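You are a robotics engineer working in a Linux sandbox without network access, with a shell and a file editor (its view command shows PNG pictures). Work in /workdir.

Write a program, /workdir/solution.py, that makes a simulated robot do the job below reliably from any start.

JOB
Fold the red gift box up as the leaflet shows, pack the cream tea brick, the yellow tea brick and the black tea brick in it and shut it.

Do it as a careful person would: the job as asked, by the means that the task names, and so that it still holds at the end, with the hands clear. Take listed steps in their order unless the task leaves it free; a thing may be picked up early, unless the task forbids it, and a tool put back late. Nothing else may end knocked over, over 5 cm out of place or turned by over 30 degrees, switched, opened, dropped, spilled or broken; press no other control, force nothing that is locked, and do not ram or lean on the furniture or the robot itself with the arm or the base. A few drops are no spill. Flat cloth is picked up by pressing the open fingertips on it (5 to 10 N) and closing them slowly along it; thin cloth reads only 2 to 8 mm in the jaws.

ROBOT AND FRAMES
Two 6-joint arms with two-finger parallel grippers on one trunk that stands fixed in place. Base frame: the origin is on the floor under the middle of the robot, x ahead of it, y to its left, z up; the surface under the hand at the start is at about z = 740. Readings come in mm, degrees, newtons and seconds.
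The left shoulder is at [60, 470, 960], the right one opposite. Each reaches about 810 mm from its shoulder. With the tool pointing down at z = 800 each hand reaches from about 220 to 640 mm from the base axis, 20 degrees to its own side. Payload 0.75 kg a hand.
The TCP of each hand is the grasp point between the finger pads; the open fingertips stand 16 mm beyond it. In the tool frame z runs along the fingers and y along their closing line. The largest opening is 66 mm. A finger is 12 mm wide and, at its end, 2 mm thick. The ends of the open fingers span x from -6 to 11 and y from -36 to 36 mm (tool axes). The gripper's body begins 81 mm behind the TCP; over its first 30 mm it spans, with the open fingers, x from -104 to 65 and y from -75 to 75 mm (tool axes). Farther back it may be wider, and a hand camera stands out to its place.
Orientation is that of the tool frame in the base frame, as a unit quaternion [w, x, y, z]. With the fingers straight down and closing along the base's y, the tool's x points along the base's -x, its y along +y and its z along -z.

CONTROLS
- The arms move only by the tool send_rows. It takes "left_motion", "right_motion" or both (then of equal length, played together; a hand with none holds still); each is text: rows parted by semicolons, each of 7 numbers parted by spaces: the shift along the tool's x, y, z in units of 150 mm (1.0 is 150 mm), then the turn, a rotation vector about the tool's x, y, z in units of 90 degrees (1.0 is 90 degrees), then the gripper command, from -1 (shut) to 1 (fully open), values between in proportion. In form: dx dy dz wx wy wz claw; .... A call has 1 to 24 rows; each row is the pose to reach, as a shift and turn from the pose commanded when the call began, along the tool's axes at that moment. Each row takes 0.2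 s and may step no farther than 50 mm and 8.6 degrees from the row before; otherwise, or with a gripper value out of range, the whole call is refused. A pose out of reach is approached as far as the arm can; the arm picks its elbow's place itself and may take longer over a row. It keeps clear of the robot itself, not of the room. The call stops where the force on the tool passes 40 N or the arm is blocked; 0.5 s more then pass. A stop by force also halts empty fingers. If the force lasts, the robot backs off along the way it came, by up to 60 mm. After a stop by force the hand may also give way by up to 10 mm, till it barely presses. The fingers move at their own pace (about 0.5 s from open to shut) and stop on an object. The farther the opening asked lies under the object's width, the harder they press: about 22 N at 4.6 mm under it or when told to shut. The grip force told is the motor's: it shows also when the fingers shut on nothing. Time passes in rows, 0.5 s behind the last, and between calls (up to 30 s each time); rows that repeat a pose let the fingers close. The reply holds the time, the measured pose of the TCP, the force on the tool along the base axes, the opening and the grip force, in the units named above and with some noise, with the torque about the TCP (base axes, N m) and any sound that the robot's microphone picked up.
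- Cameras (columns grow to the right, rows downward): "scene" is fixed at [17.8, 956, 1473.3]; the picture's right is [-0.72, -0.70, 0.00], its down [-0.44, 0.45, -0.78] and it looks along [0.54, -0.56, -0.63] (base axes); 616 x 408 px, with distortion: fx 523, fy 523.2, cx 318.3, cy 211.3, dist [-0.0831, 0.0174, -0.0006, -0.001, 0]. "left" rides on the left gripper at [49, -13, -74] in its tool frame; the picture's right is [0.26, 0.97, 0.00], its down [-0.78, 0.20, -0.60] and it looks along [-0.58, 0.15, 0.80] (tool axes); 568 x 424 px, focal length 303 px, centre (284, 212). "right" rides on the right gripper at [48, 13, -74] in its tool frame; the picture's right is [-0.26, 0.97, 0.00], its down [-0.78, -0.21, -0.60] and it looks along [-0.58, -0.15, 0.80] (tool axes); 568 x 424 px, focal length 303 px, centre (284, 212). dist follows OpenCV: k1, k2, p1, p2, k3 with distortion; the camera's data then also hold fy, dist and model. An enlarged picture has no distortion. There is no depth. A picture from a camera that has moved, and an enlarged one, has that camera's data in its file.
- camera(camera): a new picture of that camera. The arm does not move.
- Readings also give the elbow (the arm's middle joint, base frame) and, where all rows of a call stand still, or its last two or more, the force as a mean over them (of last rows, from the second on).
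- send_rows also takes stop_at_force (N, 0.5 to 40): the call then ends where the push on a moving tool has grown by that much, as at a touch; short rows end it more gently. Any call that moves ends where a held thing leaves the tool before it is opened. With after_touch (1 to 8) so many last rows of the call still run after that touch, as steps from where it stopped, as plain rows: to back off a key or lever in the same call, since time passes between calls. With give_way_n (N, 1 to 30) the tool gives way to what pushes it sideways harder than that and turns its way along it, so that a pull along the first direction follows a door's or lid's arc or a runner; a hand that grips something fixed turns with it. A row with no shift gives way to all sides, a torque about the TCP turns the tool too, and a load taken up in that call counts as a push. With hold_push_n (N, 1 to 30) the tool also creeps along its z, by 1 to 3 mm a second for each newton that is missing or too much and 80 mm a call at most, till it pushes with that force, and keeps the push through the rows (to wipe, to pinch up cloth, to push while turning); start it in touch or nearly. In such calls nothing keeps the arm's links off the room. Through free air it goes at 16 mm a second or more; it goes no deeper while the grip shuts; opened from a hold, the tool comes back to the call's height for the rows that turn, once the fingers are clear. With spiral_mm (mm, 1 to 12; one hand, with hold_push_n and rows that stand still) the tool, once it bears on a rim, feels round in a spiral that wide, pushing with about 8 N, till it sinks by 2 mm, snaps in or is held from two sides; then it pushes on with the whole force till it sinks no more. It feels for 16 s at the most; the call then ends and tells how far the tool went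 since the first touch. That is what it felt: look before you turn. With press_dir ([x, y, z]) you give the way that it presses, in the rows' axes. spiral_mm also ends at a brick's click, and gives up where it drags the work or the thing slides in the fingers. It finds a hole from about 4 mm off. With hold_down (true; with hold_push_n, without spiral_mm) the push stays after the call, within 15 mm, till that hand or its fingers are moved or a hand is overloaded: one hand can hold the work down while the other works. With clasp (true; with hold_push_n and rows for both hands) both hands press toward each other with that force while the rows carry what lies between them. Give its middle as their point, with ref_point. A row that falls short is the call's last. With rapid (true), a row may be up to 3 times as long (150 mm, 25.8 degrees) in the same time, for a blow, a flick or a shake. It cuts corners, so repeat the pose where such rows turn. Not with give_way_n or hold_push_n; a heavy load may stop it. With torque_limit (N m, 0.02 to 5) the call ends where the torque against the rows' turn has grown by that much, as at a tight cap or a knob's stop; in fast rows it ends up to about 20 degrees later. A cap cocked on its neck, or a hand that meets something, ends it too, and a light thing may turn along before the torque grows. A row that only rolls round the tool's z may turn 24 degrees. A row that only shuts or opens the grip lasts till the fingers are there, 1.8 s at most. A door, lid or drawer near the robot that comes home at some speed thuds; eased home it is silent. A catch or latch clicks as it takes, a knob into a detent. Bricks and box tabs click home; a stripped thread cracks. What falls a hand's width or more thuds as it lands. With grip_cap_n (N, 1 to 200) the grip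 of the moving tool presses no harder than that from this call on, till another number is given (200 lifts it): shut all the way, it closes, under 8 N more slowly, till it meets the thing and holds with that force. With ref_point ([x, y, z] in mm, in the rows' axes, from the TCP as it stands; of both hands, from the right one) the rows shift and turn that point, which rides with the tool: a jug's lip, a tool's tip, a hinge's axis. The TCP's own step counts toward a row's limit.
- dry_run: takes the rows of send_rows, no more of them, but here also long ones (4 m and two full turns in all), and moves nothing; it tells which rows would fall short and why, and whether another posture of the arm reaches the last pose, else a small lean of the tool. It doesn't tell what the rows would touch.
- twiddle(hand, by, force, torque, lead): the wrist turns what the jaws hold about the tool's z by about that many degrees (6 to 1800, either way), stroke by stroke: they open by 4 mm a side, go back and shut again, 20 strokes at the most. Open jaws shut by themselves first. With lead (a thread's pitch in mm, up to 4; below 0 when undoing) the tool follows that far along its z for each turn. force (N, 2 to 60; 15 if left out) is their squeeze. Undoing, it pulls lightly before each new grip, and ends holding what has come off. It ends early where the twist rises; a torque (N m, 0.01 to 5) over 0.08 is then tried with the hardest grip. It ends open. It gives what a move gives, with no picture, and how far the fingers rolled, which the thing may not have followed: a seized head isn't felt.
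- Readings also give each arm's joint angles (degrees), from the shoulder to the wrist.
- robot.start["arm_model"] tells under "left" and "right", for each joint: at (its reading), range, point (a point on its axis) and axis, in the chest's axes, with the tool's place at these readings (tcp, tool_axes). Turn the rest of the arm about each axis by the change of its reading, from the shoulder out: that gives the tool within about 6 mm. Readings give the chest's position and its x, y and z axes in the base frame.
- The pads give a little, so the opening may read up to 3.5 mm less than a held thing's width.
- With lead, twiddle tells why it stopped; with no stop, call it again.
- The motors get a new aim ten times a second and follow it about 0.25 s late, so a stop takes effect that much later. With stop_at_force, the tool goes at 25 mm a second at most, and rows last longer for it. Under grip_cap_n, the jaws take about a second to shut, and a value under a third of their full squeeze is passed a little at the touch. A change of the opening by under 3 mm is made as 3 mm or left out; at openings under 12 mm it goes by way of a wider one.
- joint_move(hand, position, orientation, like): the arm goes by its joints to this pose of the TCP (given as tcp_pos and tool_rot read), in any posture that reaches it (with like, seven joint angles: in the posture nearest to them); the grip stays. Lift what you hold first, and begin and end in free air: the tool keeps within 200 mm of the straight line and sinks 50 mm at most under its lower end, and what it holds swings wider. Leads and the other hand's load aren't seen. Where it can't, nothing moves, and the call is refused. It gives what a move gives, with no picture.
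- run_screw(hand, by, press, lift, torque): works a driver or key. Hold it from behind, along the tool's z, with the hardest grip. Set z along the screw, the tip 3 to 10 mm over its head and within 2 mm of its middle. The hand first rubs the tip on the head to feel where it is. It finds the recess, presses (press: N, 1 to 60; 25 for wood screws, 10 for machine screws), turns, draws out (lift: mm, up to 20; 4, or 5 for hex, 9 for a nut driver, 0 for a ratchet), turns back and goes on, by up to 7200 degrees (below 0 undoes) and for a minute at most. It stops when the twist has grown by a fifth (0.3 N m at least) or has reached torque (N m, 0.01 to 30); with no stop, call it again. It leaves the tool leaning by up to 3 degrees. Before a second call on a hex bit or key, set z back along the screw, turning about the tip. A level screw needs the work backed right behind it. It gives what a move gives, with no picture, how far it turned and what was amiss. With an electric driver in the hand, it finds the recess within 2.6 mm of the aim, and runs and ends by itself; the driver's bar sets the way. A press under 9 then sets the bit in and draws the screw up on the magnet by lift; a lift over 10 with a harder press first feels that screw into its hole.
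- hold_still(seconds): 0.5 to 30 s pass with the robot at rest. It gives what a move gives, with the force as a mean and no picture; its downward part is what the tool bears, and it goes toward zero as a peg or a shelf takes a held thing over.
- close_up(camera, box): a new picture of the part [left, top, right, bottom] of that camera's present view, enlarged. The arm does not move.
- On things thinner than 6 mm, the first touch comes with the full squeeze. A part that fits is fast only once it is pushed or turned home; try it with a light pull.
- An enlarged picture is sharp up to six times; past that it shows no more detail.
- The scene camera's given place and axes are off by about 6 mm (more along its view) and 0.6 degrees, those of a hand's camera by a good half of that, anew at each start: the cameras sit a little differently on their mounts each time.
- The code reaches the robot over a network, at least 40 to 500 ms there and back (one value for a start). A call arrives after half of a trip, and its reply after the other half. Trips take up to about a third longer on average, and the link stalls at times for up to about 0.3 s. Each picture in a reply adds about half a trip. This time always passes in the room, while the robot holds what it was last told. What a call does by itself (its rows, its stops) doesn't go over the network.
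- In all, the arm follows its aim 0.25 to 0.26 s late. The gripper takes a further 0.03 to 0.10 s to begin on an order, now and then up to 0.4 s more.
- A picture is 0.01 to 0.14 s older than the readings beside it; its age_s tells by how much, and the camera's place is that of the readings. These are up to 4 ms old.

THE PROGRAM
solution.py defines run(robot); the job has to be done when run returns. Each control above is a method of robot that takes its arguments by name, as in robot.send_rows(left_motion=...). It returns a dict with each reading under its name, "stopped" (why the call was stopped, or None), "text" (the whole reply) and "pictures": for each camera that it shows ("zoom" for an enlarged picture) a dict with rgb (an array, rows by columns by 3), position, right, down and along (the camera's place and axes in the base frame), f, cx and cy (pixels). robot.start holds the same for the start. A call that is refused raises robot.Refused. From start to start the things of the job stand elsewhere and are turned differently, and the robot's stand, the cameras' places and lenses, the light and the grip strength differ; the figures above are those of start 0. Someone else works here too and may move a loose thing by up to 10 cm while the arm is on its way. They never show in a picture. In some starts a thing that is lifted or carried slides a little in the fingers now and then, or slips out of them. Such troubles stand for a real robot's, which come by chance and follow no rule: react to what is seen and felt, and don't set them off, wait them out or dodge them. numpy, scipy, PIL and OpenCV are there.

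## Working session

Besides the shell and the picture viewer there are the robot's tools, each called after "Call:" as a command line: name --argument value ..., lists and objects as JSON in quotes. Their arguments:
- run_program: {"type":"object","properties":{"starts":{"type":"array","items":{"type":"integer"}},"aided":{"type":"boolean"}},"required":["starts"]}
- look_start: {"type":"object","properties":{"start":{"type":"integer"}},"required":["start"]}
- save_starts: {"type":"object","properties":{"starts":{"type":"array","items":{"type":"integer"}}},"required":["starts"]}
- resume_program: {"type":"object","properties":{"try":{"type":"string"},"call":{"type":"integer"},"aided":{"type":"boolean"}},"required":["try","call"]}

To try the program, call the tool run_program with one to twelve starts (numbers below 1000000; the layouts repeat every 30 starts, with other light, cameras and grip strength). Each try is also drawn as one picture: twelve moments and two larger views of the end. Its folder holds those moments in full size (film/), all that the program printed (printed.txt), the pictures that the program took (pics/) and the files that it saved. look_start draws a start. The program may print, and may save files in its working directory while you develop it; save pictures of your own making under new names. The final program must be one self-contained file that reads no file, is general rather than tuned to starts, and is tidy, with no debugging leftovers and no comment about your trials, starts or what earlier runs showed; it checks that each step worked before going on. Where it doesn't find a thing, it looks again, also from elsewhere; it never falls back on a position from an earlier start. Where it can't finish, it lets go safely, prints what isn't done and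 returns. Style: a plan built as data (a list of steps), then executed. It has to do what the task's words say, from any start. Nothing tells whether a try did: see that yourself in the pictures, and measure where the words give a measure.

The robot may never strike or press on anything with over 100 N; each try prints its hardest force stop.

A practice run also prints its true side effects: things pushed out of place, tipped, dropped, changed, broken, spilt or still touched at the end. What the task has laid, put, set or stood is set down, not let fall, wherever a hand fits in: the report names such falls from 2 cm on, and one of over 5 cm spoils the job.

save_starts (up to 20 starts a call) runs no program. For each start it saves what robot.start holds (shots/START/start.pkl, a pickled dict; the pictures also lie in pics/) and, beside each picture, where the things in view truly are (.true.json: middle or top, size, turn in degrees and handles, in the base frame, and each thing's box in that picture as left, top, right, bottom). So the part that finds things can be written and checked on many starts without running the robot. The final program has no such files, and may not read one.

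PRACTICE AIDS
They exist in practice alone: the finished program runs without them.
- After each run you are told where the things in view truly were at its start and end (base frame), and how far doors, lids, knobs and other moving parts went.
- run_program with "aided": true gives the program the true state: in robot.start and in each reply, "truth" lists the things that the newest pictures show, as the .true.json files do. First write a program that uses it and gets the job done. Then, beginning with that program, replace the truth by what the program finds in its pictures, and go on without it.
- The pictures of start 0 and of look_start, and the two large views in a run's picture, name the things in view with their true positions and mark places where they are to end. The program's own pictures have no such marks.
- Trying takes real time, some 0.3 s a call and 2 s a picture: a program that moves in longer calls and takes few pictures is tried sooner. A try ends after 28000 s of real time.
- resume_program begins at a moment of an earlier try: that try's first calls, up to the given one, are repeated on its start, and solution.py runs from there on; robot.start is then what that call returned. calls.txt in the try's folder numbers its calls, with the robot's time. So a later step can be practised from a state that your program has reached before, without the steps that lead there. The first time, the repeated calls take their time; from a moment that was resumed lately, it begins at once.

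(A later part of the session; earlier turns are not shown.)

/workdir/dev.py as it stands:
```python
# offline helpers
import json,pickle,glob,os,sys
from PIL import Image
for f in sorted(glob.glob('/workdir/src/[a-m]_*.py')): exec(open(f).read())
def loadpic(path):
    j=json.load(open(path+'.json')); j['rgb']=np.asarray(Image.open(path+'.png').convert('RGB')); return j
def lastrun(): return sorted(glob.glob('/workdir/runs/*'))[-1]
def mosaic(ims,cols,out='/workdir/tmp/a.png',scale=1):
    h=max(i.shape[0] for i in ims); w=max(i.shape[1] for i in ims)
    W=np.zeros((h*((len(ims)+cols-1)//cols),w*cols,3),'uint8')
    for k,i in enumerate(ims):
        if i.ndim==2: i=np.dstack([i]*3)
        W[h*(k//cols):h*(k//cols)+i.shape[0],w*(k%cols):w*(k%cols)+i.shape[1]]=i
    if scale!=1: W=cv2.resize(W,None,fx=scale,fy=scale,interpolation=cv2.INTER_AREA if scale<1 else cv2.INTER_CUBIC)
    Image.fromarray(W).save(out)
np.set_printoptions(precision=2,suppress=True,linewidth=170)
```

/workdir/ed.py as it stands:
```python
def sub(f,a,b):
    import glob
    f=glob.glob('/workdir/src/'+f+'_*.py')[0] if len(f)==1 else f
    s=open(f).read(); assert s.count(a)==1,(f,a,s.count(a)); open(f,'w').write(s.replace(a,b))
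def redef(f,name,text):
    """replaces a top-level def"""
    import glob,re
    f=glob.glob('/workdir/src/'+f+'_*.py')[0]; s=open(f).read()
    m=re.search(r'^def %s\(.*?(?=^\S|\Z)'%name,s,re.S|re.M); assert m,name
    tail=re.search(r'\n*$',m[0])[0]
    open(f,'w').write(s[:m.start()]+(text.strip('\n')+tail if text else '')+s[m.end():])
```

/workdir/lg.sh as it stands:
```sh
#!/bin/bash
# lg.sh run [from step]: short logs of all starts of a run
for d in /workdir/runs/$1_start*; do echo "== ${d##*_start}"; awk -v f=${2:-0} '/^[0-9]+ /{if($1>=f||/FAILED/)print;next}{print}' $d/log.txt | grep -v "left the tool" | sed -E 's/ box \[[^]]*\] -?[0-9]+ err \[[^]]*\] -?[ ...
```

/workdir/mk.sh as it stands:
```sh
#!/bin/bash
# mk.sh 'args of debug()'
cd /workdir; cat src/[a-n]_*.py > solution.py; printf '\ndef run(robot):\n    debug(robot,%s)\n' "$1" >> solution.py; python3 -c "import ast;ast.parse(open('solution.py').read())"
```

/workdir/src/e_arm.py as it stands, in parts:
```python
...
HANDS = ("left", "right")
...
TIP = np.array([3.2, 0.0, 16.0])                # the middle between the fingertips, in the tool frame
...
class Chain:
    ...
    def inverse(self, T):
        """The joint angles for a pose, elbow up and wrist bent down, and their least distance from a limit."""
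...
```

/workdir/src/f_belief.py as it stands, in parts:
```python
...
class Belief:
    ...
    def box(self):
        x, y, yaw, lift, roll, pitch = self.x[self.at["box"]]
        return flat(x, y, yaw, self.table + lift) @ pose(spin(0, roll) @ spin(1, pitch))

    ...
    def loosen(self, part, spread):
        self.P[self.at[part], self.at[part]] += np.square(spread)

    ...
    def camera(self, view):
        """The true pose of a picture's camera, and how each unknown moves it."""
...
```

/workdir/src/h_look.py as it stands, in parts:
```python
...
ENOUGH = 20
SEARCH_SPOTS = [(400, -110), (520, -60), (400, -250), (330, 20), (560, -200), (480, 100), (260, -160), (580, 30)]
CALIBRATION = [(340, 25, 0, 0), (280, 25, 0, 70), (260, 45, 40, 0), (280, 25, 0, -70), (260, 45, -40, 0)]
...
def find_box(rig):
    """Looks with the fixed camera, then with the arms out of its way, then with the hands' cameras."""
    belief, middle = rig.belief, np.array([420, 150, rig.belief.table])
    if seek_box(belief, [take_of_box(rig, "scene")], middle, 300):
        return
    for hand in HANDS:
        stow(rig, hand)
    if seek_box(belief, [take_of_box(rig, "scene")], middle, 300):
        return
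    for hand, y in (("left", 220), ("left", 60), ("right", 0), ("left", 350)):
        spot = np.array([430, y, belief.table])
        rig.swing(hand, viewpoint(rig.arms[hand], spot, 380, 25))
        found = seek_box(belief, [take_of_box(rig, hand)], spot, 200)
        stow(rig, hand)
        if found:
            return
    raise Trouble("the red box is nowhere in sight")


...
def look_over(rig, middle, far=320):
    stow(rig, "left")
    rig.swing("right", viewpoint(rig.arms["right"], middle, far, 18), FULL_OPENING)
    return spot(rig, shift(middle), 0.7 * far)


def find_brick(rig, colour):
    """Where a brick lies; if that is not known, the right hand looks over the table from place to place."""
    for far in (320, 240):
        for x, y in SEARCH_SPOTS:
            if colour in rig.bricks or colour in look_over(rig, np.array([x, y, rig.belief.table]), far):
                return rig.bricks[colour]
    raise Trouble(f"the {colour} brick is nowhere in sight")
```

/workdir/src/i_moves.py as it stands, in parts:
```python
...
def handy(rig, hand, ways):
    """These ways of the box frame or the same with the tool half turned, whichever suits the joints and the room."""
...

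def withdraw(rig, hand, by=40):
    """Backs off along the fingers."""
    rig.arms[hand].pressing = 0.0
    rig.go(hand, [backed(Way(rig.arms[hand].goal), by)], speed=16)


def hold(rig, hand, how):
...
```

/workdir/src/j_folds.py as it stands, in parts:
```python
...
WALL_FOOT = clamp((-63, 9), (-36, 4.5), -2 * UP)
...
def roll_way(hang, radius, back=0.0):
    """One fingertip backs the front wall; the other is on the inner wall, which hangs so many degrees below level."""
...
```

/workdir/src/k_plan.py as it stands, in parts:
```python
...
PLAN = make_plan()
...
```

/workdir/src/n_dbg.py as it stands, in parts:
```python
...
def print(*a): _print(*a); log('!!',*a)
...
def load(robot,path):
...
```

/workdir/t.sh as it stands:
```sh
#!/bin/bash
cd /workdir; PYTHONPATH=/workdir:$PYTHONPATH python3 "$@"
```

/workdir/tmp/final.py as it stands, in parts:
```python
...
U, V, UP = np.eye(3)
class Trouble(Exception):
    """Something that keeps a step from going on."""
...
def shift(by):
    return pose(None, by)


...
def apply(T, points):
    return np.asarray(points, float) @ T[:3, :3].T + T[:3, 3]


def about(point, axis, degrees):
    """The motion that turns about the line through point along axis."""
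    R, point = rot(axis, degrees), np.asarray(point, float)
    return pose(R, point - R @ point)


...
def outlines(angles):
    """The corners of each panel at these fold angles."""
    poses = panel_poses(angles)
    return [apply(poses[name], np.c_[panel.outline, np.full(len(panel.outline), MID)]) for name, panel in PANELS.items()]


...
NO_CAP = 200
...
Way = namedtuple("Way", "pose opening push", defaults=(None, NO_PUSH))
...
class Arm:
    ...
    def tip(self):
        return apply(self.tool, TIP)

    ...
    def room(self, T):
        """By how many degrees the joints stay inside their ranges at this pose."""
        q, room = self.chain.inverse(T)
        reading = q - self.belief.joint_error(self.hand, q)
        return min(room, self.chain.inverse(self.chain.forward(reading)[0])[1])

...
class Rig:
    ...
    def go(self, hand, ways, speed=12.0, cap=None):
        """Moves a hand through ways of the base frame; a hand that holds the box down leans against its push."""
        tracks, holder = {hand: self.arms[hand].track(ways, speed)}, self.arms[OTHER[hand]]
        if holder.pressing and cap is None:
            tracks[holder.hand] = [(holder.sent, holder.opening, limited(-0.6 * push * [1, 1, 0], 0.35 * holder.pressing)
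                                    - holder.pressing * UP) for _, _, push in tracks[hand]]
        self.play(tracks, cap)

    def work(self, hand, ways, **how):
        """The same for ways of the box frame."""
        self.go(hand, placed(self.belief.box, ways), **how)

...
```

```bash
cd /workdir && cat > tmp/e1.py <<'E'
from ed import *
sub('h','SEARCH_SPOTS = [(400, -110), (520, -60), (400, -250), (330, 20), (560, -200), (480, 100), (260, -160), (580, 30)]',
'''SEARCH_SPOTS = [(400, -110), (520, -60), (400, -250), (330, 20), (560, -200), (480, 100), (260, -160), (580, 30),
                (300, -380), (260, -310), (240, -20), (240, 130)]''')
sub('h','(("left", 220), ("left", 60), ("right", 0), ("left", 350))','(("left", 220), ("left", 60), ("right", 0), ("left", 350), ("right", -220))')
redef('i','raised','''def within_reach(arm, T, room):
    """A pose, leaning toward the shoulder as far as the joints need to have this much room."""
    for _ in range(10):
        if arm.room(T) > room:
            break
        T = about(apply(T, TIP), np.cross(UP, arm.chain.shoulder - T[:3, 3]), 2) @ T
    return T


def raised(rig, hand, T, least=100):
    """A pose lifted clear of the box."""
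    level = rig.belief.table + max(np.vstack(outlines(rig.belief.angles))[:, 2].max() + 55, least)
    return within_reach(rig.arms[hand], shift(max(level - apply(T, TIP)[2], 0) * UP) @ T, 3)
''')
redef('i','withdraw','''def withdraw(rig, hand, by=40):
    """Backs off along the fingers."""
    arm = rig.arms[hand]
    arm.pressing = 0.0
    rig.go(hand, [Way(within_reach(arm, arm.goal @ shift(-by * UP), -1))], speed=16)
''')
E
./t.sh tmp/e1.py; cat ed.py; cat > tmp/w.py <<'E'
from dev import *
exec(open('/workdir/src/n_dbg.py').read())
d='/workdir/runs/087_start30'
cks=sorted(glob.glob(d+'/ck_*.pkl'),key=lambda f:int(f.split('_')[-1][:-4]))
rig,k=load(None,cks[15]); print(k,PLAN[k].what); arm=rig.arms['right']
for w in (WALL_FOOT,):
    T=rig.belief.box@handy(rig,'right',[roll_way(0,31),w])[1].pose
    for by in (0,20,40,60,70,100):
        B=T@shift(-by*UP); print(by,B[:3,3],arm.room(B),arm.chain.inverse(B)[0], arm.room(within_reach(arm,B,-1)))
E
./t.sh tmp/w.py
```

```text
def sub(f,a,b):
    import glob
    f=glob.glob('/workdir/src/'+f+'_*.py')[0] if len(f)==1 else f
    s=open(f).read(); assert s.count(a)==1,(f,a,s.count(a)); open(f,'w').write(s.replace(a,b))
def redef(f,name,text):
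    """replaces a top-level def"""
    import glob,re
    f=glob.glob('/workdir/src/'+f+'_*.py')[0]; s=open(f).read()
    m=re.search(r'^def %s\(.*?(?=^\S|\Z)'%name,s,re.S|re.M); assert m,name
    tail=re.search(r'\n*$',m[0])[0]
    open(f,'w').write(s[:m.start()]+(text.strip('\n')+tail if text else '')+s[m.end():])
16 bend the inner wall
!! 16 bend the inner wall
0 [408.4 -23.5 762.4] 3.171971210656082 [54.  66.8 35.5 -5.6 85.3 54.2] 3.171971210656082
!! 0 [408.4 -23.5 762.4] 3.171971210656082 [54.  66.8 35.5 -5.6 85.3 54.2] 3.171971210656082
20 [408.4 -20.2 782.1] 3.6762903928342325 [54.2 66.3 32.7 -5.6 88.7 54.1] 3.6762903928342325
!! 20 [408.4 -20.2 782.1] 3.6762903928342325 [54.2 66.3 32.7 -5.6 88.7 54.1] 3.6762903928342325
40 [408.3 -16.9 801.9] 3.5526833449405473 [54.4 66.4 28.6 -5.6 92.6 53.9] 3.5526833449405473
!! 40 [408.3 -16.9 801.9] 3.5526833449405473 [54.4 66.4 28.6 -5.6 92.6 53.9] 3.5526833449405473
60 [408.3 -13.6 821.6] 0.8461789028449989 [54.6 67.8 22.1 -5.6 97.7 53.6] 0.8461789028449989
!! 60 [408.3 -13.6 821.6] 0.8461789028449989 [54.6 67.8 22.1 -5.6 97.7 53.6] 0.8461789028449989
70 [408.3 -12.  831.4] -6.09218431048175 [ 54.7  70.3  15.1  -5.7 102.1  53.2] 6.903336391734079
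!! 70 [408.3 -12.  831.4] -6.09218431048175 [ 54.7  70.3  15.1  -5.7 102.1  53.2] 6.903336391734079
100 [408.2  -7.  861. ] -17.650064242773283 [ 55.   69.6  11.2  -5.7 106.8  53. ] 7.1853861768428615
!! 100 [408.2  -7.  861. ] -17.650064242773283 [ 55.   69.6  11.2  -5.7 106.8  53. ] 7.1853861768428615
```

```bash
cd /workdir && cat > tmp/e1.py <<'E'
from ed import *
redef('k','let_go','''def loosen(rig, hand):
    arm = rig.arms[hand]
    if arm.width > 0.5 or arm.opening > 0:
        rig.go(hand, [Way(arm.goal, arm.width + 30)] * 2, cap=NO_CAP)


def back_off(rig, hand):
    if rig.arms[hand].tip[2] < rig.belief.table + 150:
        withdraw(rig, hand, 70)


def let_go(rig):
    """Opens the fingers a little and takes both hands back and up, out of the work."""
    for hand in reversed(HANDS):
        for move in (loosen, back_off, partial(rise, least=190)):
            try:
                move(rig, hand)
            except Trouble as trouble:
                print(f"the {hand} hand could not back off: {trouble}")
        rig.arms[hand].pressing = 0.0
''')
redef('h','find_brick','''def find_brick(rig, colour):
    """Where a brick lies; if that is not known, the right hand looks over the table from place to place."""
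    for far, (x, y) in product((320, 240), SEARCH_SPOTS):
        try:
            if colour in rig.bricks or colour in look_over(rig, np.array([x, y, rig.belief.table]), far):
                return rig.bricks[colour]
        except Trouble as trouble:
            print(f"looking for the {colour} brick: {trouble}")
    raise Trouble(f"the {colour} brick is nowhere in sight")
''')
E
./t.sh tmp/e1.py; ./mk.sh 'tries=4'
```

```text
(no output)
```

Call:
run_program --starts '[23,24]' --aided true

```text
start 23: the program ran to its end; ended at 1724 s after 923 calls; force stops 0; side effects: none; picture: runs/090_start23/film.png
truly, at the start (base frame, mm): red gift box middle [358.0, 207.0, 741.0], turned -119.0 degrees; tea brick middle [258.0, -114.0, 749.0], turned 5.0 degrees; red gift box inside top [360.0, 206.0, 743.0], turned -119.0 degrees; tea brick middle [436.0, -95.0, 749.0], turned -9.0 degrees; tea brick middle [349.0, -39.0, 749.0], turned 77.0 degrees; red gift box front wall middle [285.0, 248.0, 741.0], turned to -0.0 degrees (shut 90.0, open 0.0); red gift box back wall middle [432.0, 167.0, 741.0], turned to -0.0 degrees (shut 90.0, open 0.0); red gift box wall top middle [262.0, 260.0, 741.0], turned to -0.0 degrees (shut 90.0, open 0.0); red gift box left side middle [418.0, 316.0, 741.0], turned to 0.0 degrees (shut 90.0, open 0.0); red gift box right side middle [299.0, 98.0, 741.0], turned to 0.0 degrees (shut 90.0, open 0.0); red gift box inner wall middle [240.0, 272.0, 741.0], turned to -0.0 degrees (shut 90.0, open 0.0); red gift box left front ear middle [342.0, 358.0, 741.0], turned to -0.0 degrees (shut 90.0, open 0.0); red gift box left back ear middle [491.0, 276.0, 741.0], turned to 0.0 degrees (shut 90.0, open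 0.0); red gift box right front ear middle [223.0, 140.0, 741.0], turned to -0.0 degrees (shut 90.0, open 0.0); red gift box right back ear middle [372.0, 58.0, 741.0], turned to 0.0 degrees (shut 90.0, open 0.0); red gift box lid middle [502.0, 129.0, 741.0], turned to -0.0 degrees (shut 90.0, open 0.0)
truly, at the end (base frame, mm): red gift box middle [398.0, -78.0, 741.0], turned 0.0 degrees; red gift box wall top middle [398.0, -137.0, 787.0], turned to 86.4 degrees (shut 90.0, open 0.0); red gift box left lid wing middle [300.0, -74.0, 770.0], turned to 88.4 degrees (shut 90.0, open 0.0); red gift box left side middle [296.0, -78.0, 764.0], turned to 89.2 degrees (shut 90.0, open 0.0); red gift box lid flap middle [398.0, -129.0, 768.0], turned to 86.5 degrees (shut 90.0, open 0.0); red gift box front wall middle [398.0, -140.0, 764.0], turned to 89.3 degrees (shut 90.0, open 0.0); red gift box inner wall middle [398.0, -133.0, 765.0], turned to 92.7 degrees (shut 90.0, open 0.0); red gift box lid middle [398.0, -71.0, 786.0], turned to 93.0 degrees (shut 90.0, open 0.0); red gift box back wall middle [398.0, -16.0, 764.0], turned to 87.2 degrees (shut 90.0, open 0.0); red gift box right side middle [499.0, -79.0, 764.0], turned to 90.1 degrees (shut 90.0, open 0.0); leaflet middle [673.0, 514.0, 873.0], turned -77.0 degrees
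truly, parts that move: red gift box front wall turns from 90 (shut) to 0 (open) degrees: -0 at the start, -0.1 to 90.6 on the way, 89.3 at the end; red gift box back wall turns from 90 (shut) to 0 (open) degrees: -0 at the start, -1.1 to 90.8 on the way, 87.2 at the end; red gift box wall top turns from 90 (shut) to 0 (open) degrees: -0 at the start, -0 to 97.7 on the way, 86.4 at the end; red gift box left side turns from 90 (shut) to 0 (open) degrees: 0 at the start, -0.6 to 153.1 on the way, 89.2 at the end; red gift box right side turns from 90 (shut) to 0 (open) degrees: 0 at the start, -0.3 to 148.5 on the way, 90.1 at the end; red gift box inner wall turns from 90 (shut) to 0 (open) degrees: -0 at the start, -0 to 108.6 on the way, 92.7 at the end; red gift box left front ear turns from 90 (shut) to 0 (open) degrees: -0 at the start, -50.9 to 136.5 on the way, 89.6 at the end; red gift box left back ear turns from 90 (shut) to 0 (open) degrees: 0 at the start, -50.9 to 172 on the way, 89.4 at the end
calibrate the arms at the work place: the left hand does not hold what it should (opening 16 mm)

start 24: the program ran to its end; ended at 1827 s after 972 calls; force stops 0; side effects: none; picture: runs/090_start24/film.png
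truly, at the start (base frame, mm): red gift box middle [286.0, 60.0, 741.0], turned 11.0 degrees; tea brick middle [237.0, -207.0, 749.0], turned 102.0 degrees; red gift box inside top [285.0, 62.0, 743.0], turned 11.0 degrees; tea brick middle [277.0, -349.0, 749.0], turned -170.0 degrees; tea brick middle [522.0, -161.0, 749.0], turned 47.0 degrees; red gift box front wall middle [302.0, -22.0, 741.0], turned to -0.0 degrees (shut 90.0, open 0.0); samples carton middle [705.0, -360.0, 815.0], turned -87.0 degrees; red gift box wall top middle [307.0, -48.0, 741.0], turned to -0.0 degrees (shut 90.0, open 0.0); red gift box inner wall middle [312.0, -73.0, 741.0], turned to -0.0 degrees (shut 90.0, open 0.0); red gift box back wall middle [269.0, 143.0, 741.0], turned to -0.0 degrees (shut 90.0, open 0.0); red gift box left front ear middle [181.0, -49.0, 741.0], turned to -0.0 degrees (shut 90.0, open 0.0); red gift box right side middle [407.0, 84.0, 741.0], turned to 0.0 degrees (shut 90.0, open 0.0); red gift box right front ear middle [424.0, -1.0, 741.0], turned to -0.0 degrees (shut 90.0, open 0.0); red gift box right back ear middle [391.0, 166.0, 741.0], turned to 0.0 degrees (shut 90.0, open 0.0); red gift box lid middle [254.0, 221.0, 741.0], turned to -0.0 degrees (shut 90.0, open 0.0); red gift box right lid wing middle [365.0, 245.0, 741.0], turned to 0.0 degrees (shut 90.0, open 0.0)
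truly, at the end (base frame, mm): red gift box middle [409.0, -72.0, 741.0], turned 1.0 degrees; red gift box inside top [409.0, -70.0, 743.0], turned 1.0 degrees; red gift box wall top middle [410.0, -131.0, 787.0], turned to 85.6 degrees (shut 90.0, open 0.0); red gift box left lid wing middle [311.0, -69.0, 770.0], turned to 88.2 degrees (shut 90.0, open 0.0); red gift box left side middle [307.0, -74.0, 764.0], turned to 89.1 degrees (shut 90.0, open 0.0); red gift box lid flap middle [409.0, -122.0, 768.0], turned to 86.7 degrees (shut 90.0, open 0.0); red gift box front wall middle [410.0, -134.0, 764.0], turned to 89.3 degrees (shut 90.0, open 0.0); red gift box inner wall middle [410.0, -127.0, 765.0], turned to 93.4 degrees (shut 90.0, open 0.0); red gift box lid middle [408.0, -65.0, 787.0], turned to 92.7 degrees (shut 90.0, open 0.0); red gift box back wall middle [407.0, -9.0, 764.0], turned to 87.1 degrees (shut 90.0, open 0.0); leaflet middle [660.0, 351.0, 873.0], turned -73.0 degrees; red gift box right side middle [510.0, -70.0, 764.0], turned to 89.6 degrees (shut 90.0, open 0.0)
truly, parts that move: red gift box front wall turns from 90 (shut) to 0 (open) degrees: -0 at the start, -0 to 90.6 on the way, 89.3 at the end; red gift box wall top turns from 90 (shut) to 0 (open) degrees: -0 at the start, -0 to 97.6 on the way, 85.6 at the end; red gift box inner wall turns from 90 (shut) to 0 (open) degrees: -0 at the start, -0 to 110 on the way, 93.4 at the end; red gift box back wall turns from 90 (shut) to 0 (open) degrees: -0 at the start, -4.6 to 90.7 on the way, 87.1 at the end; red gift box left front ear turns from 90 (shut) to 0 (open) degrees: -0 at the start, -36.1 to 109.3 on the way, 89.6 at the end; red gift box right side turns from 90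 (shut) to 0 (open) degrees: 0 at the start, -1.1 to 147.8 on the way, 89.6 at the end; red gift box right front ear turns from 90 (shut) to 0 (open) degrees: -0 at the start, -30.8 to 132.9 on the way, 89.6 at the end; red gift box right back ear turns from 90 (shut) to 0 (open) degrees: 0 at the start, -30.8 to 172 on the way, 89.4 at the end
```

```bash
cd /workdir && ./lg.sh 090 | cut -c1-220 | grep -v "^[0-9]* \(start\|turn\|square\|pack\)" ; cat > solution.py <<'E'
import numpy as np
def show(r):
    for t in r.get('truth') or []:
        if 'gift box' in t['name'] and any(k in t['name'] for k in('front','inner','top','side')) or t['name']=='red gift box':
            print(t['name'][13:],np.round(t['centre']),t.get('now'),t.get('yaw'),t.get('tilt'))
def run(robot):
    s=robot.start
    print({k:s[k] for k in s if k.startswith('right_') and 'joint' not in k})
    r=robot.camera(camera='scene'); show(r)
    r=robot.camera(camera='right'); r=robot.camera(camera='left'); show(r)
E
```

```text
== 23
0 find blank [27 55s] 
1 lay first brick aside [62 116s] 
2 lay second brick aside [76 139s] 
3 lay third brick aside [89 159s] 
!! calibrate arms at work place: left hand does not hold what it should (opening 16 mm)
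4 calibrate arms at work place [190 345s] 
7 fold left side up [272 478s] ls=83(83) lfe=-26(-26) lbe=-26(-26)
8 fold right side up [307 534s] rs=81(81) rfe=-16(-16) rbe=-16(-16)
16 bend inner wall [544 1039s] top=52(53)
   [586] send<seat_tabs<lock_front ['heard: click, click']
17 lock front wall [601 1133s] front=89(89) top=86(89) inner=93(91) rs=89(90) rfe=90(90) ls=89(90) lfe=90(90)
19 fold left wing up [681 1280s] top=86(89) lw=90(90)
20 fold right wing up [713 1333s] top=86(89) rw=90(90)
21 fold flap up [763 1427s] top=86(89) flap=49(46)
22 raise back wall [789 1483s] top=86(89) back=36(35) lid=18(20)
26 check bricks [863 1610s] top=86(89)
27 tuck lid in [907 1675s] top=86(89) back=87(87) lid=91(89) flap=88(72) rs=90(87) rbe=89(97) rw=89(89) lbe=89(101) lw=88(91)
28 press lid flush [923 1724s] top=86(89) lid=93(90) flap=86(72) rbe=89(97) lbe=89(101) lw=88(91)
== 24
0 find blank [30 59s] 
1 lay first brick aside [155 288s] 
2 lay second brick aside [170 318s] 
3 lay third brick aside [183 336s] 
4 calibrate arms at work place [261 487s] 
7 fold left side up [344 622s] ls=81(81) lfe=-18(-19) lbe=-18(-19)
8 fold right side up [379 678s] rs=80(80) rfe=-14(-14) rbe=-14(-13)
16 bend inner wall [615 1181s] top=52(53)
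   [658] send<seat_tabs<lock_front ['heard: click, click']
17 lock front wall [672 1278s] front=89(89) top=86(89) inner=94(91) rs=89(89) rfe=90(90) ls=89(89) lfe=90(90)
19 fold left wing up [753 1426s] top=86(89) lw=90(90)
20 fold right wing up [785 1479s] top=86(89) rw=90(90)
21 fold flap up [836 1574s] top=86(89) flap=51(50)
22 raise back wall [862 1630s] top=86(89) back=37(36) lid=18(18) rw=90(87)
26 check bricks [915 1712s] top=86(89) rw=90(87)
27 tuck lid in [956 1774s] top=86(89) back=86(87) lid=87(87) flap=91(72) rbe=89(101) lbe=89(93) lw=88(91)
28 press lid flush [972 1826s] top=86(89) lid=93(90) flap=87(72) rbe=89(101) lbe=89(94) lw=88(91)
```

Call:
resume_program --try "089_start23" --call 610 --aided true

```text
start 23: the program crashed; ended at 1137 s after 1 calls; force stops 0; side effects: brick box is still touched; brick box front is still touched; brick box inner is still touched; picture: runs/091_start23/film.png
truly, at the start (base frame, mm): red gift box middle [358.0, 207.0, 741.0], turned -119.0 degrees; tea brick middle [258.0, -114.0, 749.0], turned 5.0 degrees; red gift box inside top [360.0, 206.0, 743.0], turned -119.0 degrees; tea brick middle [436.0, -95.0, 749.0], turned -9.0 degrees; tea brick middle [349.0, -39.0, 749.0], turned 77.0 degrees; red gift box front wall middle [285.0, 248.0, 741.0], turned to -0.0 degrees (shut 90.0, open 0.0); red gift box back wall middle [432.0, 167.0, 741.0], turned to -0.0 degrees (shut 90.0, open 0.0); red gift box wall top middle [262.0, 260.0, 741.0], turned to -0.0 degrees (shut 90.0, open 0.0); red gift box left side middle [418.0, 316.0, 741.0], turned to 0.0 degrees (shut 90.0, open 0.0); red gift box right side middle [299.0, 98.0, 741.0], turned to 0.0 degrees (shut 90.0, open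 0.0); red gift box inner wall middle [240.0, 272.0, 741.0], turned to -0.0 degrees (shut 90.0, open 0.0); red gift box left front ear middle [342.0, 358.0, 741.0], turned to -0.0 degrees (shut 90.0, open 0.0); red gift box left back ear middle [491.0, 276.0, 741.0], turned to 0.0 degrees (shut 90.0, open 0.0); red gift box right front ear middle [223.0, 140.0, 741.0], turned to -0.0 degrees (shut 90.0, open 0.0); red gift box right back ear middle [372.0, 58.0, 741.0], turned to 0.0 degrees (shut 90.0, open 0.0); red gift box lid middle [502.0, 129.0, 741.0], turned to -0.0 degrees (shut 90.0, open 0.0)
truly, at the end (base frame, mm): red gift box middle [410.0, 25.0, 743.0], turned 0.0 degrees; tea brick middle [490.0, -275.0, 749.0], turned 0.0 degrees; red gift box inside top [410.0, 27.0, 745.0], turned 0.0 degrees; tea brick middle [330.0, -275.0, 749.0], turned 0.0 degrees; tea brick middle [410.0, -276.0, 749.0], turned -1.0 degrees; red gift box inner wall middle [410.0, -23.0, 775.0], turned to 123.9 degrees (shut 90.0, open 0.0); red gift box front wall middle [410.0, -36.0, 768.0], turned to 90.5 degrees (shut 90.0, open 0.0); red gift box wall top middle [410.0, -33.0, 793.0], turned to 33.4 degrees (shut 90.0, open 0.0); red gift box left front ear middle [336.0, -32.0, 769.0], turned to 90.0 degrees (shut 90.0, open 0.0); red gift box left side middle [308.0, 26.0, 766.0], turned to 86.8 degrees (shut 90.0, open 0.0); red gift box right side middle [513.0, 25.0, 766.0], turned to 86.8 degrees (shut 90.0, open 0.0); red gift box back wall middle [411.0, 109.0, 741.0], turned to 1.8 degrees (shut 90.0, open 0.0); red gift box lid middle [411.0, 188.0, 742.0], turned to 0.1 degrees (shut 90.0, open 0.0); red gift box left back ear middle [333.0, 84.0, 765.0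], turned to 91.9 degrees (shut 90.0, open 0.0); red gift box right back ear middle [488.0, 81.0, 765.0], turned to 95.2 degrees (shut 90.0, open 0.0); red gift box lid flap middle [412.0, 263.0, 742.0], turned to 0.0 degrees (shut 90.0, open 0.0)
truly, parts that move: red gift box front wall turns from 90 (shut) to 0 (open) degrees: -0 at the start, -0.1 to 91.1 on the way, 90.5 at the end; red gift box back wall turns from 90 (shut) to 0 (open) degrees: -0 at the start, -0.5 to 2.3 on the way, 1.8 at the end; red gift box wall top turns from 90 (shut) to 0 (open) degrees: -0 at the start, -0 to 98.5 on the way, 33.4 at the end; red gift box left side turns from 90 (shut) to 0 (open) degrees: 0 at the start, -0.7 to 150.1 on the way, 86.8 at the end; red gift box right side turns from 90 (shut) to 0 (open) degrees: 0 at the start, -0.8 to 148.9 on the way, 86.8 at the end; red gift box inner wall turns from 90 (shut) to 0 (open) degrees: -0 at the start, -0 to 123.9 on the way, 123.9 at the end; red gift box left front ear turns from 90 (shut) to 0 (open) degrees: -0 at the start, -40 to 137 on the way, 90 at the end; red gift box left back ear turns from 90 (shut) to 0 (open) degrees: 0 at the start, -39.9 to 172 on the way, 91.9 at the end
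{'right_tcp_pos': [410.1, -29.4, 765.9], 'right_tool_rot': [-0.018, 0.026, 0.996, -0.081], 'right_wrist_force': [-11.7, -16.7, 4.7], 'right_mean force': [-7.6, -10.98, 4.19], 'right_ft_torque': [0.64, -0.1, 0.04], 'right_gripper_width': 21.8, 'right_finger_force': 29.3, 'right_elbow': [241.2, -232.1, 1024.0]}
 [410.  25. 743.] None 0.0 2
Traceback (most recent call last):
  File "solution.py", line 9, in run
    r=robot.camera(camera='scene'); show(r)
                                    ~~~~^^^
  File "solution.py", line 5, in show
    print(t['name'][13:],np.round(t['centre']),t.get('now'),t.get('yaw'),t.get('tilt'))
                                  ~^^^^^^^^^^
KeyError: 'centre'
```

```bash
cd /workdir && for r in 090_start23 090_start24; do echo $r; awk '/== 17 /,/== 18 /' runs/$r/trace.txt | grep "follow\|squeeze" | cut -c1-190; done; for r in runs/08[47]_*; do echo $r $(awk '/== 17 /,/== 18 /' $r/trace.txt | grep -B3 -m1 "squeeze" | sed 's/.*|//' | tr '\n' '/') "  n=" $(awk '/== 17 /,/== 18 /' $r/trace.txt | grep -c "squeeze"); done; sed -n 1,45p src/b_box.py
```

```text
090_start23
557 1063s send<follow<roll_over l[0 23 2] lag[0 2 -1] w0.0 F[-2 6 24 22] r[ 1 -49 60] lag[-2 0 0] w65.9 F[2 -1 4 0] | front=86 top=48 rfe=95 lfe=94
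558 1064s send<follow<roll_over l[0 23 2] lag[0 2 -1] w0.0 F[-5 6 23 22] r[ 0 -52 55] lag[0 -1 -1] w49.9 F[1 -1 4 1] | front=88 top=47 rfe=97 lfe=96
559 1066s send<follow<roll_over l[0 23 2] lag[0 2 -1] w0.0 F[-5 5 22 21] r[-2 -61 51] lag[2 0 2] w47.0 F[-2 -3 -6 0] | front=75 top=59 rfe=85 lfe=85
560 1068s send<follow<roll_over l[0 23 2] lag[0 2 -1] w0.0 F[-5 5 23 22] r[-1 -57 49] lag[1 0 -1] w44.2 F[0 -3 -4 0] | front=78 top=67 inner=3 rs=77 rfe=93 ls=78 lfe=91
561 1069s send<follow<roll_over l[0 23 2] lag[0 2 -1] w0.0 F[-2 5 24 22] r[-1 -54 43] lag[1 -1 -1] w41.3 F[-10 -10 7 1] | front=80 top=83 inner=6 rs=84 rfe=100 ls=84 lfe=97
562 1071s send<follow<roll_over l[0 23 2] lag[0 2 -1] w0.0 F[-1 3 23 22] r[0 -48 40] lag[0 2 2] w41.3 F[-10 -11 5 0] | front=86 top=84 rs=86 rfe=108 ls=86 lfe=105
563 1072s send<follow<roll_over l[0 23 2] lag[0 2 -1] w0.0 F[-1 2 23 22] r[0 -47 35] lag[0 1 2] w41.3 F[-9 -10 8 1] | front=89 top=92 inner=7 rs=92 rfe=106 ls=91 lfe=103
564 1073s send<follow<roll_over l[0 23 2] lag[0 2 -1] w0.0 F[-4 5 22 22] r[ 0 -46 37] lag[0 0 -5] w38.1 F[-14 -16 17 0] | inner=10 ls=89 lfe=90
565 1074s send<follow<roll_over l[0 23 2] lag[0 2 -1] w0.0 F[2 3 22 22] r[ 0 -46 37] lag[0 0 -5] w37.8 F[-10 -12 19 0] | top=91 inner=11 rfe=105
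566 1076s send<follow<roll_over l[0 23 2] lag[0 2 -1] w0.0 F[-3 7 24 22] r[ 1 -45 36] lag[-1 -1 -4] w38.1 F[-14 -17 20 8] | inner=13
568 1079s send<follow<roll_over r[ 3 -42 35] lag[-3 -3 -7] w36.8 F[-15 -18 21 4] | top=87 inner=23 rfe=102 x=409 y=23
569 1080s send<follow<roll_over r[ 2 -43 34] lag[-2 -2 -6] w36.5 F[-7 -8 21 3] | inner=26 rfe=101
570 1081s send<follow<roll_over r[-4 -52 3] lag[4 6 18] w34.6 F[-9 -13 5 2] | top=98 inner=47 rs=90 rfe=90 x=407 y=14
571 1082s send<follow<roll_over r[-4 -52 5] lag[4 6 16] w34.6 F[-11 -15 3 4] | z=743 tilt=1
572 1084s send<follow<roll_over r[-3 -51 2] lag[3 2 11] w26.2 F[10 13 3 4] | inner=59 x=408 y=19 z=741 tilt=0
573 1084s anchor<follow<roll_over l[0 113 98] lag[0 0 0] w0.0 F[1 0 -1 22] | 
574 1085s anchor<follow<roll_over r[-3 -51 2] lag[0 0 -0] w26.2 F[-4 -6 0 4] | z=742
575 1086s send<follow<roll_over r[-1 -49 11] lag[1 0 2] w26.2 F[14 19 -6 5] | x=410 y=21 z=750 tilt=1
576 1088s send<follow<roll_over r[ 3 -47 15] lag[-3 -3 -8] w25.9 F[-15 -21 4 4] | inner=61 back=3 lid=2 x=414 y=24 z=749 yaw=-1 tilt=6
577 1088s send<follow<roll_over r[ 2 -48 11] lag[-2 -1 -4] w26.2 F[-11 -16 2 4] | lid=0 x=413 y=23 z=746 tilt=4
578 1091s send<squeeze_wall<lock_front r[ 1 -49 7] lag[-1 -1 0] w9.0 F[7 9 5 30] | front=90 top=72 inner=109 back=2 rs=88 x=412 y=31 z=744 yaw=0 tilt=2
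579 1093s send<squeeze_wall<lock_front r[-1 -60 2] lag[1 2 5] w8.6 F[15 19 -6 12] | back=0 x=410 y=29 z=742 tilt=0
090_start24
628 1205s send<follow<roll_over l[-1 25 2] lag[0 0 -1] w0.0 F[-11 12 26 14] r[ 1 -51 61] lag[-1 1 -1] w66.0 F[1 -1 3 0] | front=83 top=48 rfe=91 lfe=91
629 1206s send<follow<roll_over l[0 25 2] lag[0 1 -1] w0.0 F[-8 12 24 14] r[0 -54 54] lag[0 1 0] w50.7 F[-1 -4 4 0] | front=85 top=47 rfe=93 lfe=93
630 1207s send<follow<roll_over l[0 25 2] lag[-1 1 -1] w0.0 F[-3 7 22 14] r[-2 -60 52] lag[2 -1 0] w47.9 F[-1 -3 -7 0] | front=76 top=56 rfe=85 lfe=85
631 1209s send<follow<roll_over l[0 25 2] lag[0 1 -1] w0.0 F[-1 5 22 14] r[-1 -56 49] lag[1 -2 -1] w44.9 F[-1 -3 -4 0] | front=80 top=66 inner=3 rs=76 rfe=95 lfe=95
632 1211s send<follow<roll_over l[0 25 2] lag[0 1 -1] w0.0 F[1 5 21 14] r[0 -53 43] lag[0 -2 -1] w39.8 F[-10 -9 7 2] | top=82 inner=6 rs=84 rfe=101 lfe=100 x=418 y=20
633 1213s send<follow<roll_over l[0 25 2] lag[0 1 -1] w0.0 F[-3 6 22 14] r[-1 -48 39] lag[1 2 3] w43.2 F[-10 -11 4 1] | front=87 rs=86 rfe=109 lfe=108
634 1214s send<follow<roll_over l[0 25 2] lag[0 1 -1] w0.0 F[-5 6 21 14] r[-1 -48 40] lag[1 1 2] w42.8 F[-9 -9 7 0] | 
635 1215s send<follow<roll_over l[0 24 2] lag[0 1 -1] w0.0 F[-2 5 21 14] r[0 -46 35] lag[1 0 1] w40.5 F[-8 -10 7 1] | front=89 top=93 inner=7 rs=92 rfe=106 lfe=104
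636 1216s send<follow<roll_over l[0 25 2] lag[0 1 -1] w0.0 F[-5 6 23 14] r[0 -46 36] lag[0 0 -5] w38.8 F[-11 -13 12 2] | inner=10
637 1217s send<follow<roll_over l[0 25 2] lag[0 1 -1] w0.0 F[1 3 21 14] r[0 -46 36] lag[0 0 -4] w38.4 F[-12 -14 15 3] | top=92
638 1218s send<follow<roll_over l[0 25 2] lag[-1 1 -1] w0.0 F[3 5 22 14] r[ 0 -46 36] lag[0 0 -4] w38.4 F[-13 -15 17 2] | inner=11 rfe=105
640 1222s send<follow<roll_over r[ 2 -43 37] lag[-2 -2 -9] w37.7 F[-13 -16 19 1] | inner=15 lfe=103 x=420 y=23
641 1223s send<follow<roll_over r[ 2 -43 37] lag[-2 -2 -9] w37.7 F[-2 -4 21 1] | top=89 inner=16
642 1224s send<follow<roll_over r[ 3 -43 35] lag[-3 -4 -15] w36.4 F[-16 -19 25 6] | top=84 inner=28 rfe=102 lfe=102
643 1225s send<follow<roll_over r[ 2 -43 34] lag[-2 -3 -13] w36.0 F[-11 -15 23 5] | inner=30
644 1226s send<follow<roll_over r[-2 -54 2] lag[2 5 12] w27.2 F[3 5 13 3] | front=90 top=98 inner=58 rs=90 rfe=90 lfe=90 x=418 y=17
645 1227s send<follow<roll_over r[-2 -54 2] lag[2 5 12] w27.2 F[10 12 9 2] | rfe=90
646 1229s send<follow<roll_over r[-1 -47 9] lag[1 -2 -2] w26.2 F[-7 -10 2 2] | front=89 top=96 inner=62 back=2 x=419 y=24 z=745 tilt=3
647 1230s send<follow<roll_over r[0 -47 8] lag[0 -2 -2] w26.5 F[-4 -6 3 3] | x=420 y=25 z=744
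648 1232s send<squeeze_wall<lock_front r[0 -48 6] lag[0 -2 1] w23.8 F[13 17 6 19] | front=91 top=85 inner=76 back=1 rs=89 z=743 tilt=1
649 1236s send<squeeze_wall<lock_front r[ 0 -48 7] lag[0 -1 -1] w8.8 F[-11 -16 1 20] | top=70 inner=110 back=2 y=32 z=744 tilt=2
650 1238s send<squeeze_wall<lock_front r[-3 -61 2] lag[3 3 5] w8.5 F[15 20 -7 12] | top=71 inner=109 back=0 x=418 y=29 z=742 tilt=0
runs/084_start10 front=89 y=21 z=745/ inner=59 lid=2 ls=91 x=417 y=28 z=751 yaw=0 tilt=4/ back=3 lid=0 x=416 y=27 z=745 tilt=3/ front=90 top=70 inner=110 rs=88 ls=88 x=415 y=34 z=744/   n= 2
runs/084_start11 y=25/ inner=60 back=4 lid=2 x=420 y=31 z=749 tilt=6/ lid=1 x=419 y=30 z=747 tilt=5/ front=90 top=71 inner=110 back=2 rs=88 ls=88 x=418 y=37 z=744 tilt=2/   n= 2
runs/084_start13 x=408 y=22/ inner=59 x=409 y=25/ / front=90 top=70 inner=110 x=410 y=32 z=742/   n= 2
runs/084_start14 top=98 inner=52 rs=91 rfe=90 ls=91 lfe=90 x=401 y=22/ / top=96 inner=60 x=403 y=25 z=742 yaw=1/ top=70 inner=110 back=2 rs=89 ls=89 x=405 y=35 z=743 yaw=0 tilt=2/   n= 2
runs/084_start15 / front=89 x=411 z=741/ inner=61 y=24 z=742 yaw=0/ front=90 top=70 inner=110 back=1 rs=90 x=412 y=31 z=743 tilt=1/   n= 2
runs/084_start18 x=408 y=24 z=750 tilt=1/ inner=60 back=3 lid=2 x=412 y=27 tilt=6/ lid=0 x=411 z=745 tilt=4/ front=90 top=70 inner=110 rs=88 ls=88 y=35 z=744 tilt=2/   n= 2
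runs/087_start30 z=741/ inner=58 x=413 y=27/ / top=71 inner=109 y=34 z=742 yaw=1/   n= 2
runs/087_start31 z=741/ inner=58 x=408 y=31/ / top=73 inner=108 x=409 y=39 z=742/   n= 2
runs/087_start32 y=18/ inner=59 x=413 y=21/ top=97 y=22/ top=69 inner=111 y=30/   n= 2
runs/087_start33 z=742 yaw=0/ inner=57 x=415 y=29 z=741 yaw=1/ / top=70 inner=110 y=36 z=742/   n= 2
runs/087_start45 top=98 inner=56 rs=90 rfe=90 ls=90 lfe=90 x=413 y=21/ / top=96 inner=59 back=2 x=417 y=26 z=744 tilt=2/ top=70 inner=110 rs=88 ls=89 y=34/   n= 2
runs/087_start47 x=412 y=24 z=741/ inner=58 x=413 y=26 yaw=1/ / top=71 inner=109 y=34 z=742/   n= 2


# ---------------------------------------------------------------- the box
# Box frame: origin on the table under the floor's middle, U to the right side, V to the lid.

CARD = 3.0
MID = CARD / 2


class Panel:
    """A flat piece of the blank; it turns upward about its crease, which is its outline's last edge."""

    def __init__(self, parent, outline, creases=()):
        self.parent = parent
        self.outline = np.array(outline, float)
        a, b = self.outline[-1], self.outline[0]
        self.pivot = np.r_[(a + b) / 2, MID]
        along = unit(np.r_[b - a, 0])
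        out = np.cross(UP, along)
        self.out = out * np.sign(out[:2] @ (self.outline.mean(0) - a))
        self.axis = np.cross(self.out, UP)
        self.length = float(((self.outline - a) @ self.out[:2]).max())
        self.creases = set(creases) | {len(outline) - 1}

    def edges(self):
        """Each edge's start, its run, its outward normal and whether it is a crease."""
        ring = np.c_[self.outline, np.zeros(len(self.outline))]
        runs = np.roll(ring, -1, 0) - ring
        sense = np.sign(np.cross(ring, runs)[:, 2].sum())
        return [(a, run, sense * unit(np.cross(run, UP)), k in self.creases) for k, (a, run) in enumerate(zip(ring, runs))]


def both_halves(half):
    return half + [(-x, y) for x, y in reversed(half)]


def make_panels():
    panels = {
        "floor": Panel(None, both_halves([(101.5, -61.5), (101.5, 61.5)]), (0, 1, 2)),
        "front": Panel("floor", both_halves([(102.2, -61.5), (102.2, -106.5)]), (1,)),
        "top": Panel("front", both_halves([(98.6, -106.5), (98.5, -113.3)]), (1,)),
        "inner": Panel("top", both_halves([(98.5, -113.3), (95.7, -156.8), (73, -156.8), (71.3, -159.8),
                                           (40.2, -159.8), (38.5, -156.8)])),
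        "back": Panel("floor", both_halves([(101, 61.5), (101, 106.5)]), (1,)),
        "lid": Panel("back", both_halves([(97.3, 106.5), (97.3, 219.5)]), (0, 1, 2)),
```

```bash
cd /workdir && cat > solution.py <<'E'
import numpy as np
def run(robot):
    s=robot.start
    print({k:s[k] for k in s if k.startswith('right_') and 'joint' not in k and 'elbow' not in k})
E
```

```text
(no output)
```

Call:
resume_program --try "089_start23" --call 606 --aided true

```text
start 23: the program ran to its end; ended at 1127 s after 0 calls; force stops 0; side effects: brick box is still touched; brick box front is still touched; brick box inner is still touched; picture: runs/092_start23/film.png
truly, at the start (base frame, mm): red gift box middle [358.0, 207.0, 741.0], turned -119.0 degrees; tea brick middle [258.0, -114.0, 749.0], turned 5.0 degrees; red gift box inside top [360.0, 206.0, 743.0], turned -119.0 degrees; tea brick middle [436.0, -95.0, 749.0], turned -9.0 degrees; tea brick middle [349.0, -39.0, 749.0], turned 77.0 degrees; red gift box front wall middle [285.0, 248.0, 741.0], turned to -0.0 degrees (shut 90.0, open 0.0); red gift box back wall middle [432.0, 167.0, 741.0], turned to -0.0 degrees (shut 90.0, open 0.0); red gift box wall top middle [262.0, 260.0, 741.0], turned to -0.0 degrees (shut 90.0, open 0.0); red gift box left side middle [418.0, 316.0, 741.0], turned to 0.0 degrees (shut 90.0, open 0.0); red gift box right side middle [299.0, 98.0, 741.0], turned to 0.0 degrees (shut 90.0, open 0.0); red gift box inner wall middle [240.0, 272.0, 741.0], turned to -0.0 degrees (shut 90.0, open 0.0); red gift box left front ear middle [342.0, 358.0, 741.0], turned to -0.0 degrees (shut 90.0, open 0.0); red gift box left back ear middle [491.0,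 276.0, 741.0], turned to 0.0 degrees (shut 90.0, open 0.0); red gift box right front ear middle [223.0, 140.0, 741.0], turned to -0.0 degrees (shut 90.0, open 0.0); red gift box right back ear middle [372.0, 58.0, 741.0], turned to 0.0 degrees (shut 90.0, open 0.0); red gift box lid middle [502.0, 129.0, 741.0], turned to -0.0 degrees (shut 90.0, open 0.0)
truly, at the end (base frame, mm): red gift box middle [408.0, 18.0, 741.0], turned 0.0 degrees; tea brick middle [490.0, -275.0, 749.0], turned 0.0 degrees; red gift box inside top [408.0, 20.0, 743.0], turned 0.0 degrees; tea brick middle [330.0, -275.0, 749.0], turned 0.0 degrees; tea brick middle [410.0, -276.0, 749.0], turned -1.0 degrees; red gift box inner wall middle [408.0, -27.0, 765.0], turned to 56.8 degrees (shut 90.0, open 0.0); red gift box front wall middle [408.0, -43.0, 764.0], turned to 90.4 degrees (shut 90.0, open 0.0); red gift box wall top middle [408.0, -39.0, 786.0], turned to 98.0 degrees (shut 90.0, open 0.0); red gift box left front ear middle [336.0, -40.0, 764.0], turned to 89.8 degrees (shut 90.0, open 0.0); red gift box left side middle [307.0, 19.0, 764.0], turned to 90.9 degrees (shut 90.0, open 0.0); red gift box right side middle [510.0, 18.0, 764.0], turned to 90.8 degrees (shut 90.0, open 0.0); red gift box lid middle [409.0, 182.0, 742.0], turned to 0.0 degrees (shut 90.0, open 0.0); red gift box back wall middle [409.0, 103.0, 741.0], turned to 0.0 degrees (shut 90.0, open 0.0); red gift box right back ear middle [484.0, 74.0, 764.0], turned to 95.4 degrees (shut 90.0, open 0.0); red gift box left back ear middle [333.0, 76.0, 764.0], turned to 92.1 degrees (shut 90.0, open 0.0); red gift box lid flap middle [409.0, 256.0, 742.0], turned to 0.0 degrees (shut 90.0, open 0.0)
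truly, parts that move: red gift box front wall turns from 90 (shut) to 0 (open) degrees: -0 at the start, -0.1 to 91.1 on the way, 90.4 at the end; red gift box back wall turns from 90 (shut) to 0 (open) degrees: -0 at the start, -0.5 to 0.1 on the way, 0 at the end; red gift box wall top turns from 90 (shut) to 0 (open) degrees: -0 at the start, -0 to 98.5 on the way, 98 at the end; red gift box left side turns from 90 (shut) to 0 (open) degrees: 0 at the start, -0.7 to 150.1 on the way, 90.9 at the end; red gift box right side turns from 90 (shut) to 0 (open) degrees: 0 at the start, -0.8 to 148.9 on the way, 90.8 at the end; red gift box inner wall turns from 90 (shut) to 0 (open) degrees: -0 at the start, -0 to 56.8 on the way, 56.8 at the end; red gift box left front ear turns from 90 (shut) to 0 (open) degrees: -0 at the start, -40 to 137 on the way, 89.8 at the end; red gift box left back ear turns from 90 (shut) to 0 (open) degrees: 0 at the start, -39.9 to 172 on the way, 92.1 at the end
{'right_tcp_pos': [408.7, -34.5, 760.9], 'right_tool_rot': [-0.023, 0.028, 0.999, -0.004], 'right_wrist_force': [-1.4, -0.7, 8.0], 'right_ft_torque': [-0.05, 0.0, 0.03], 'right_gripper_width': 27.5, 'right_finger_force': 4.8}
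```

```bash
cd /workdir && cat > solution.py <<'E'
import numpy as np
def show(r,tag):
    T={t['name'][13:]:t for t in r.get('truth') or [] if 'gift box' in t['name']}
    print(tag,r['right_tcp_pos'],r['right_tool_rot'],r['right_gripper_width'],r['right_finger_force'],r['right_wrist_force'],{k:T[k].get('now') for k in('front wall','wall top','inner wall') if k in T},T[''].get('centre'),T[''].get('tilt'))
def run(robot):
    show(robot.start,'start')
    w=26
    for k in range(8):
        w=max(w-3.5,0)
        show(robot.send_rows(right_motion='0 0 0 0 0 0 %f'%(2*w/66-1),grip_cap_n=200),'w%.0f'%w)
E
```

```text
(no output)
```

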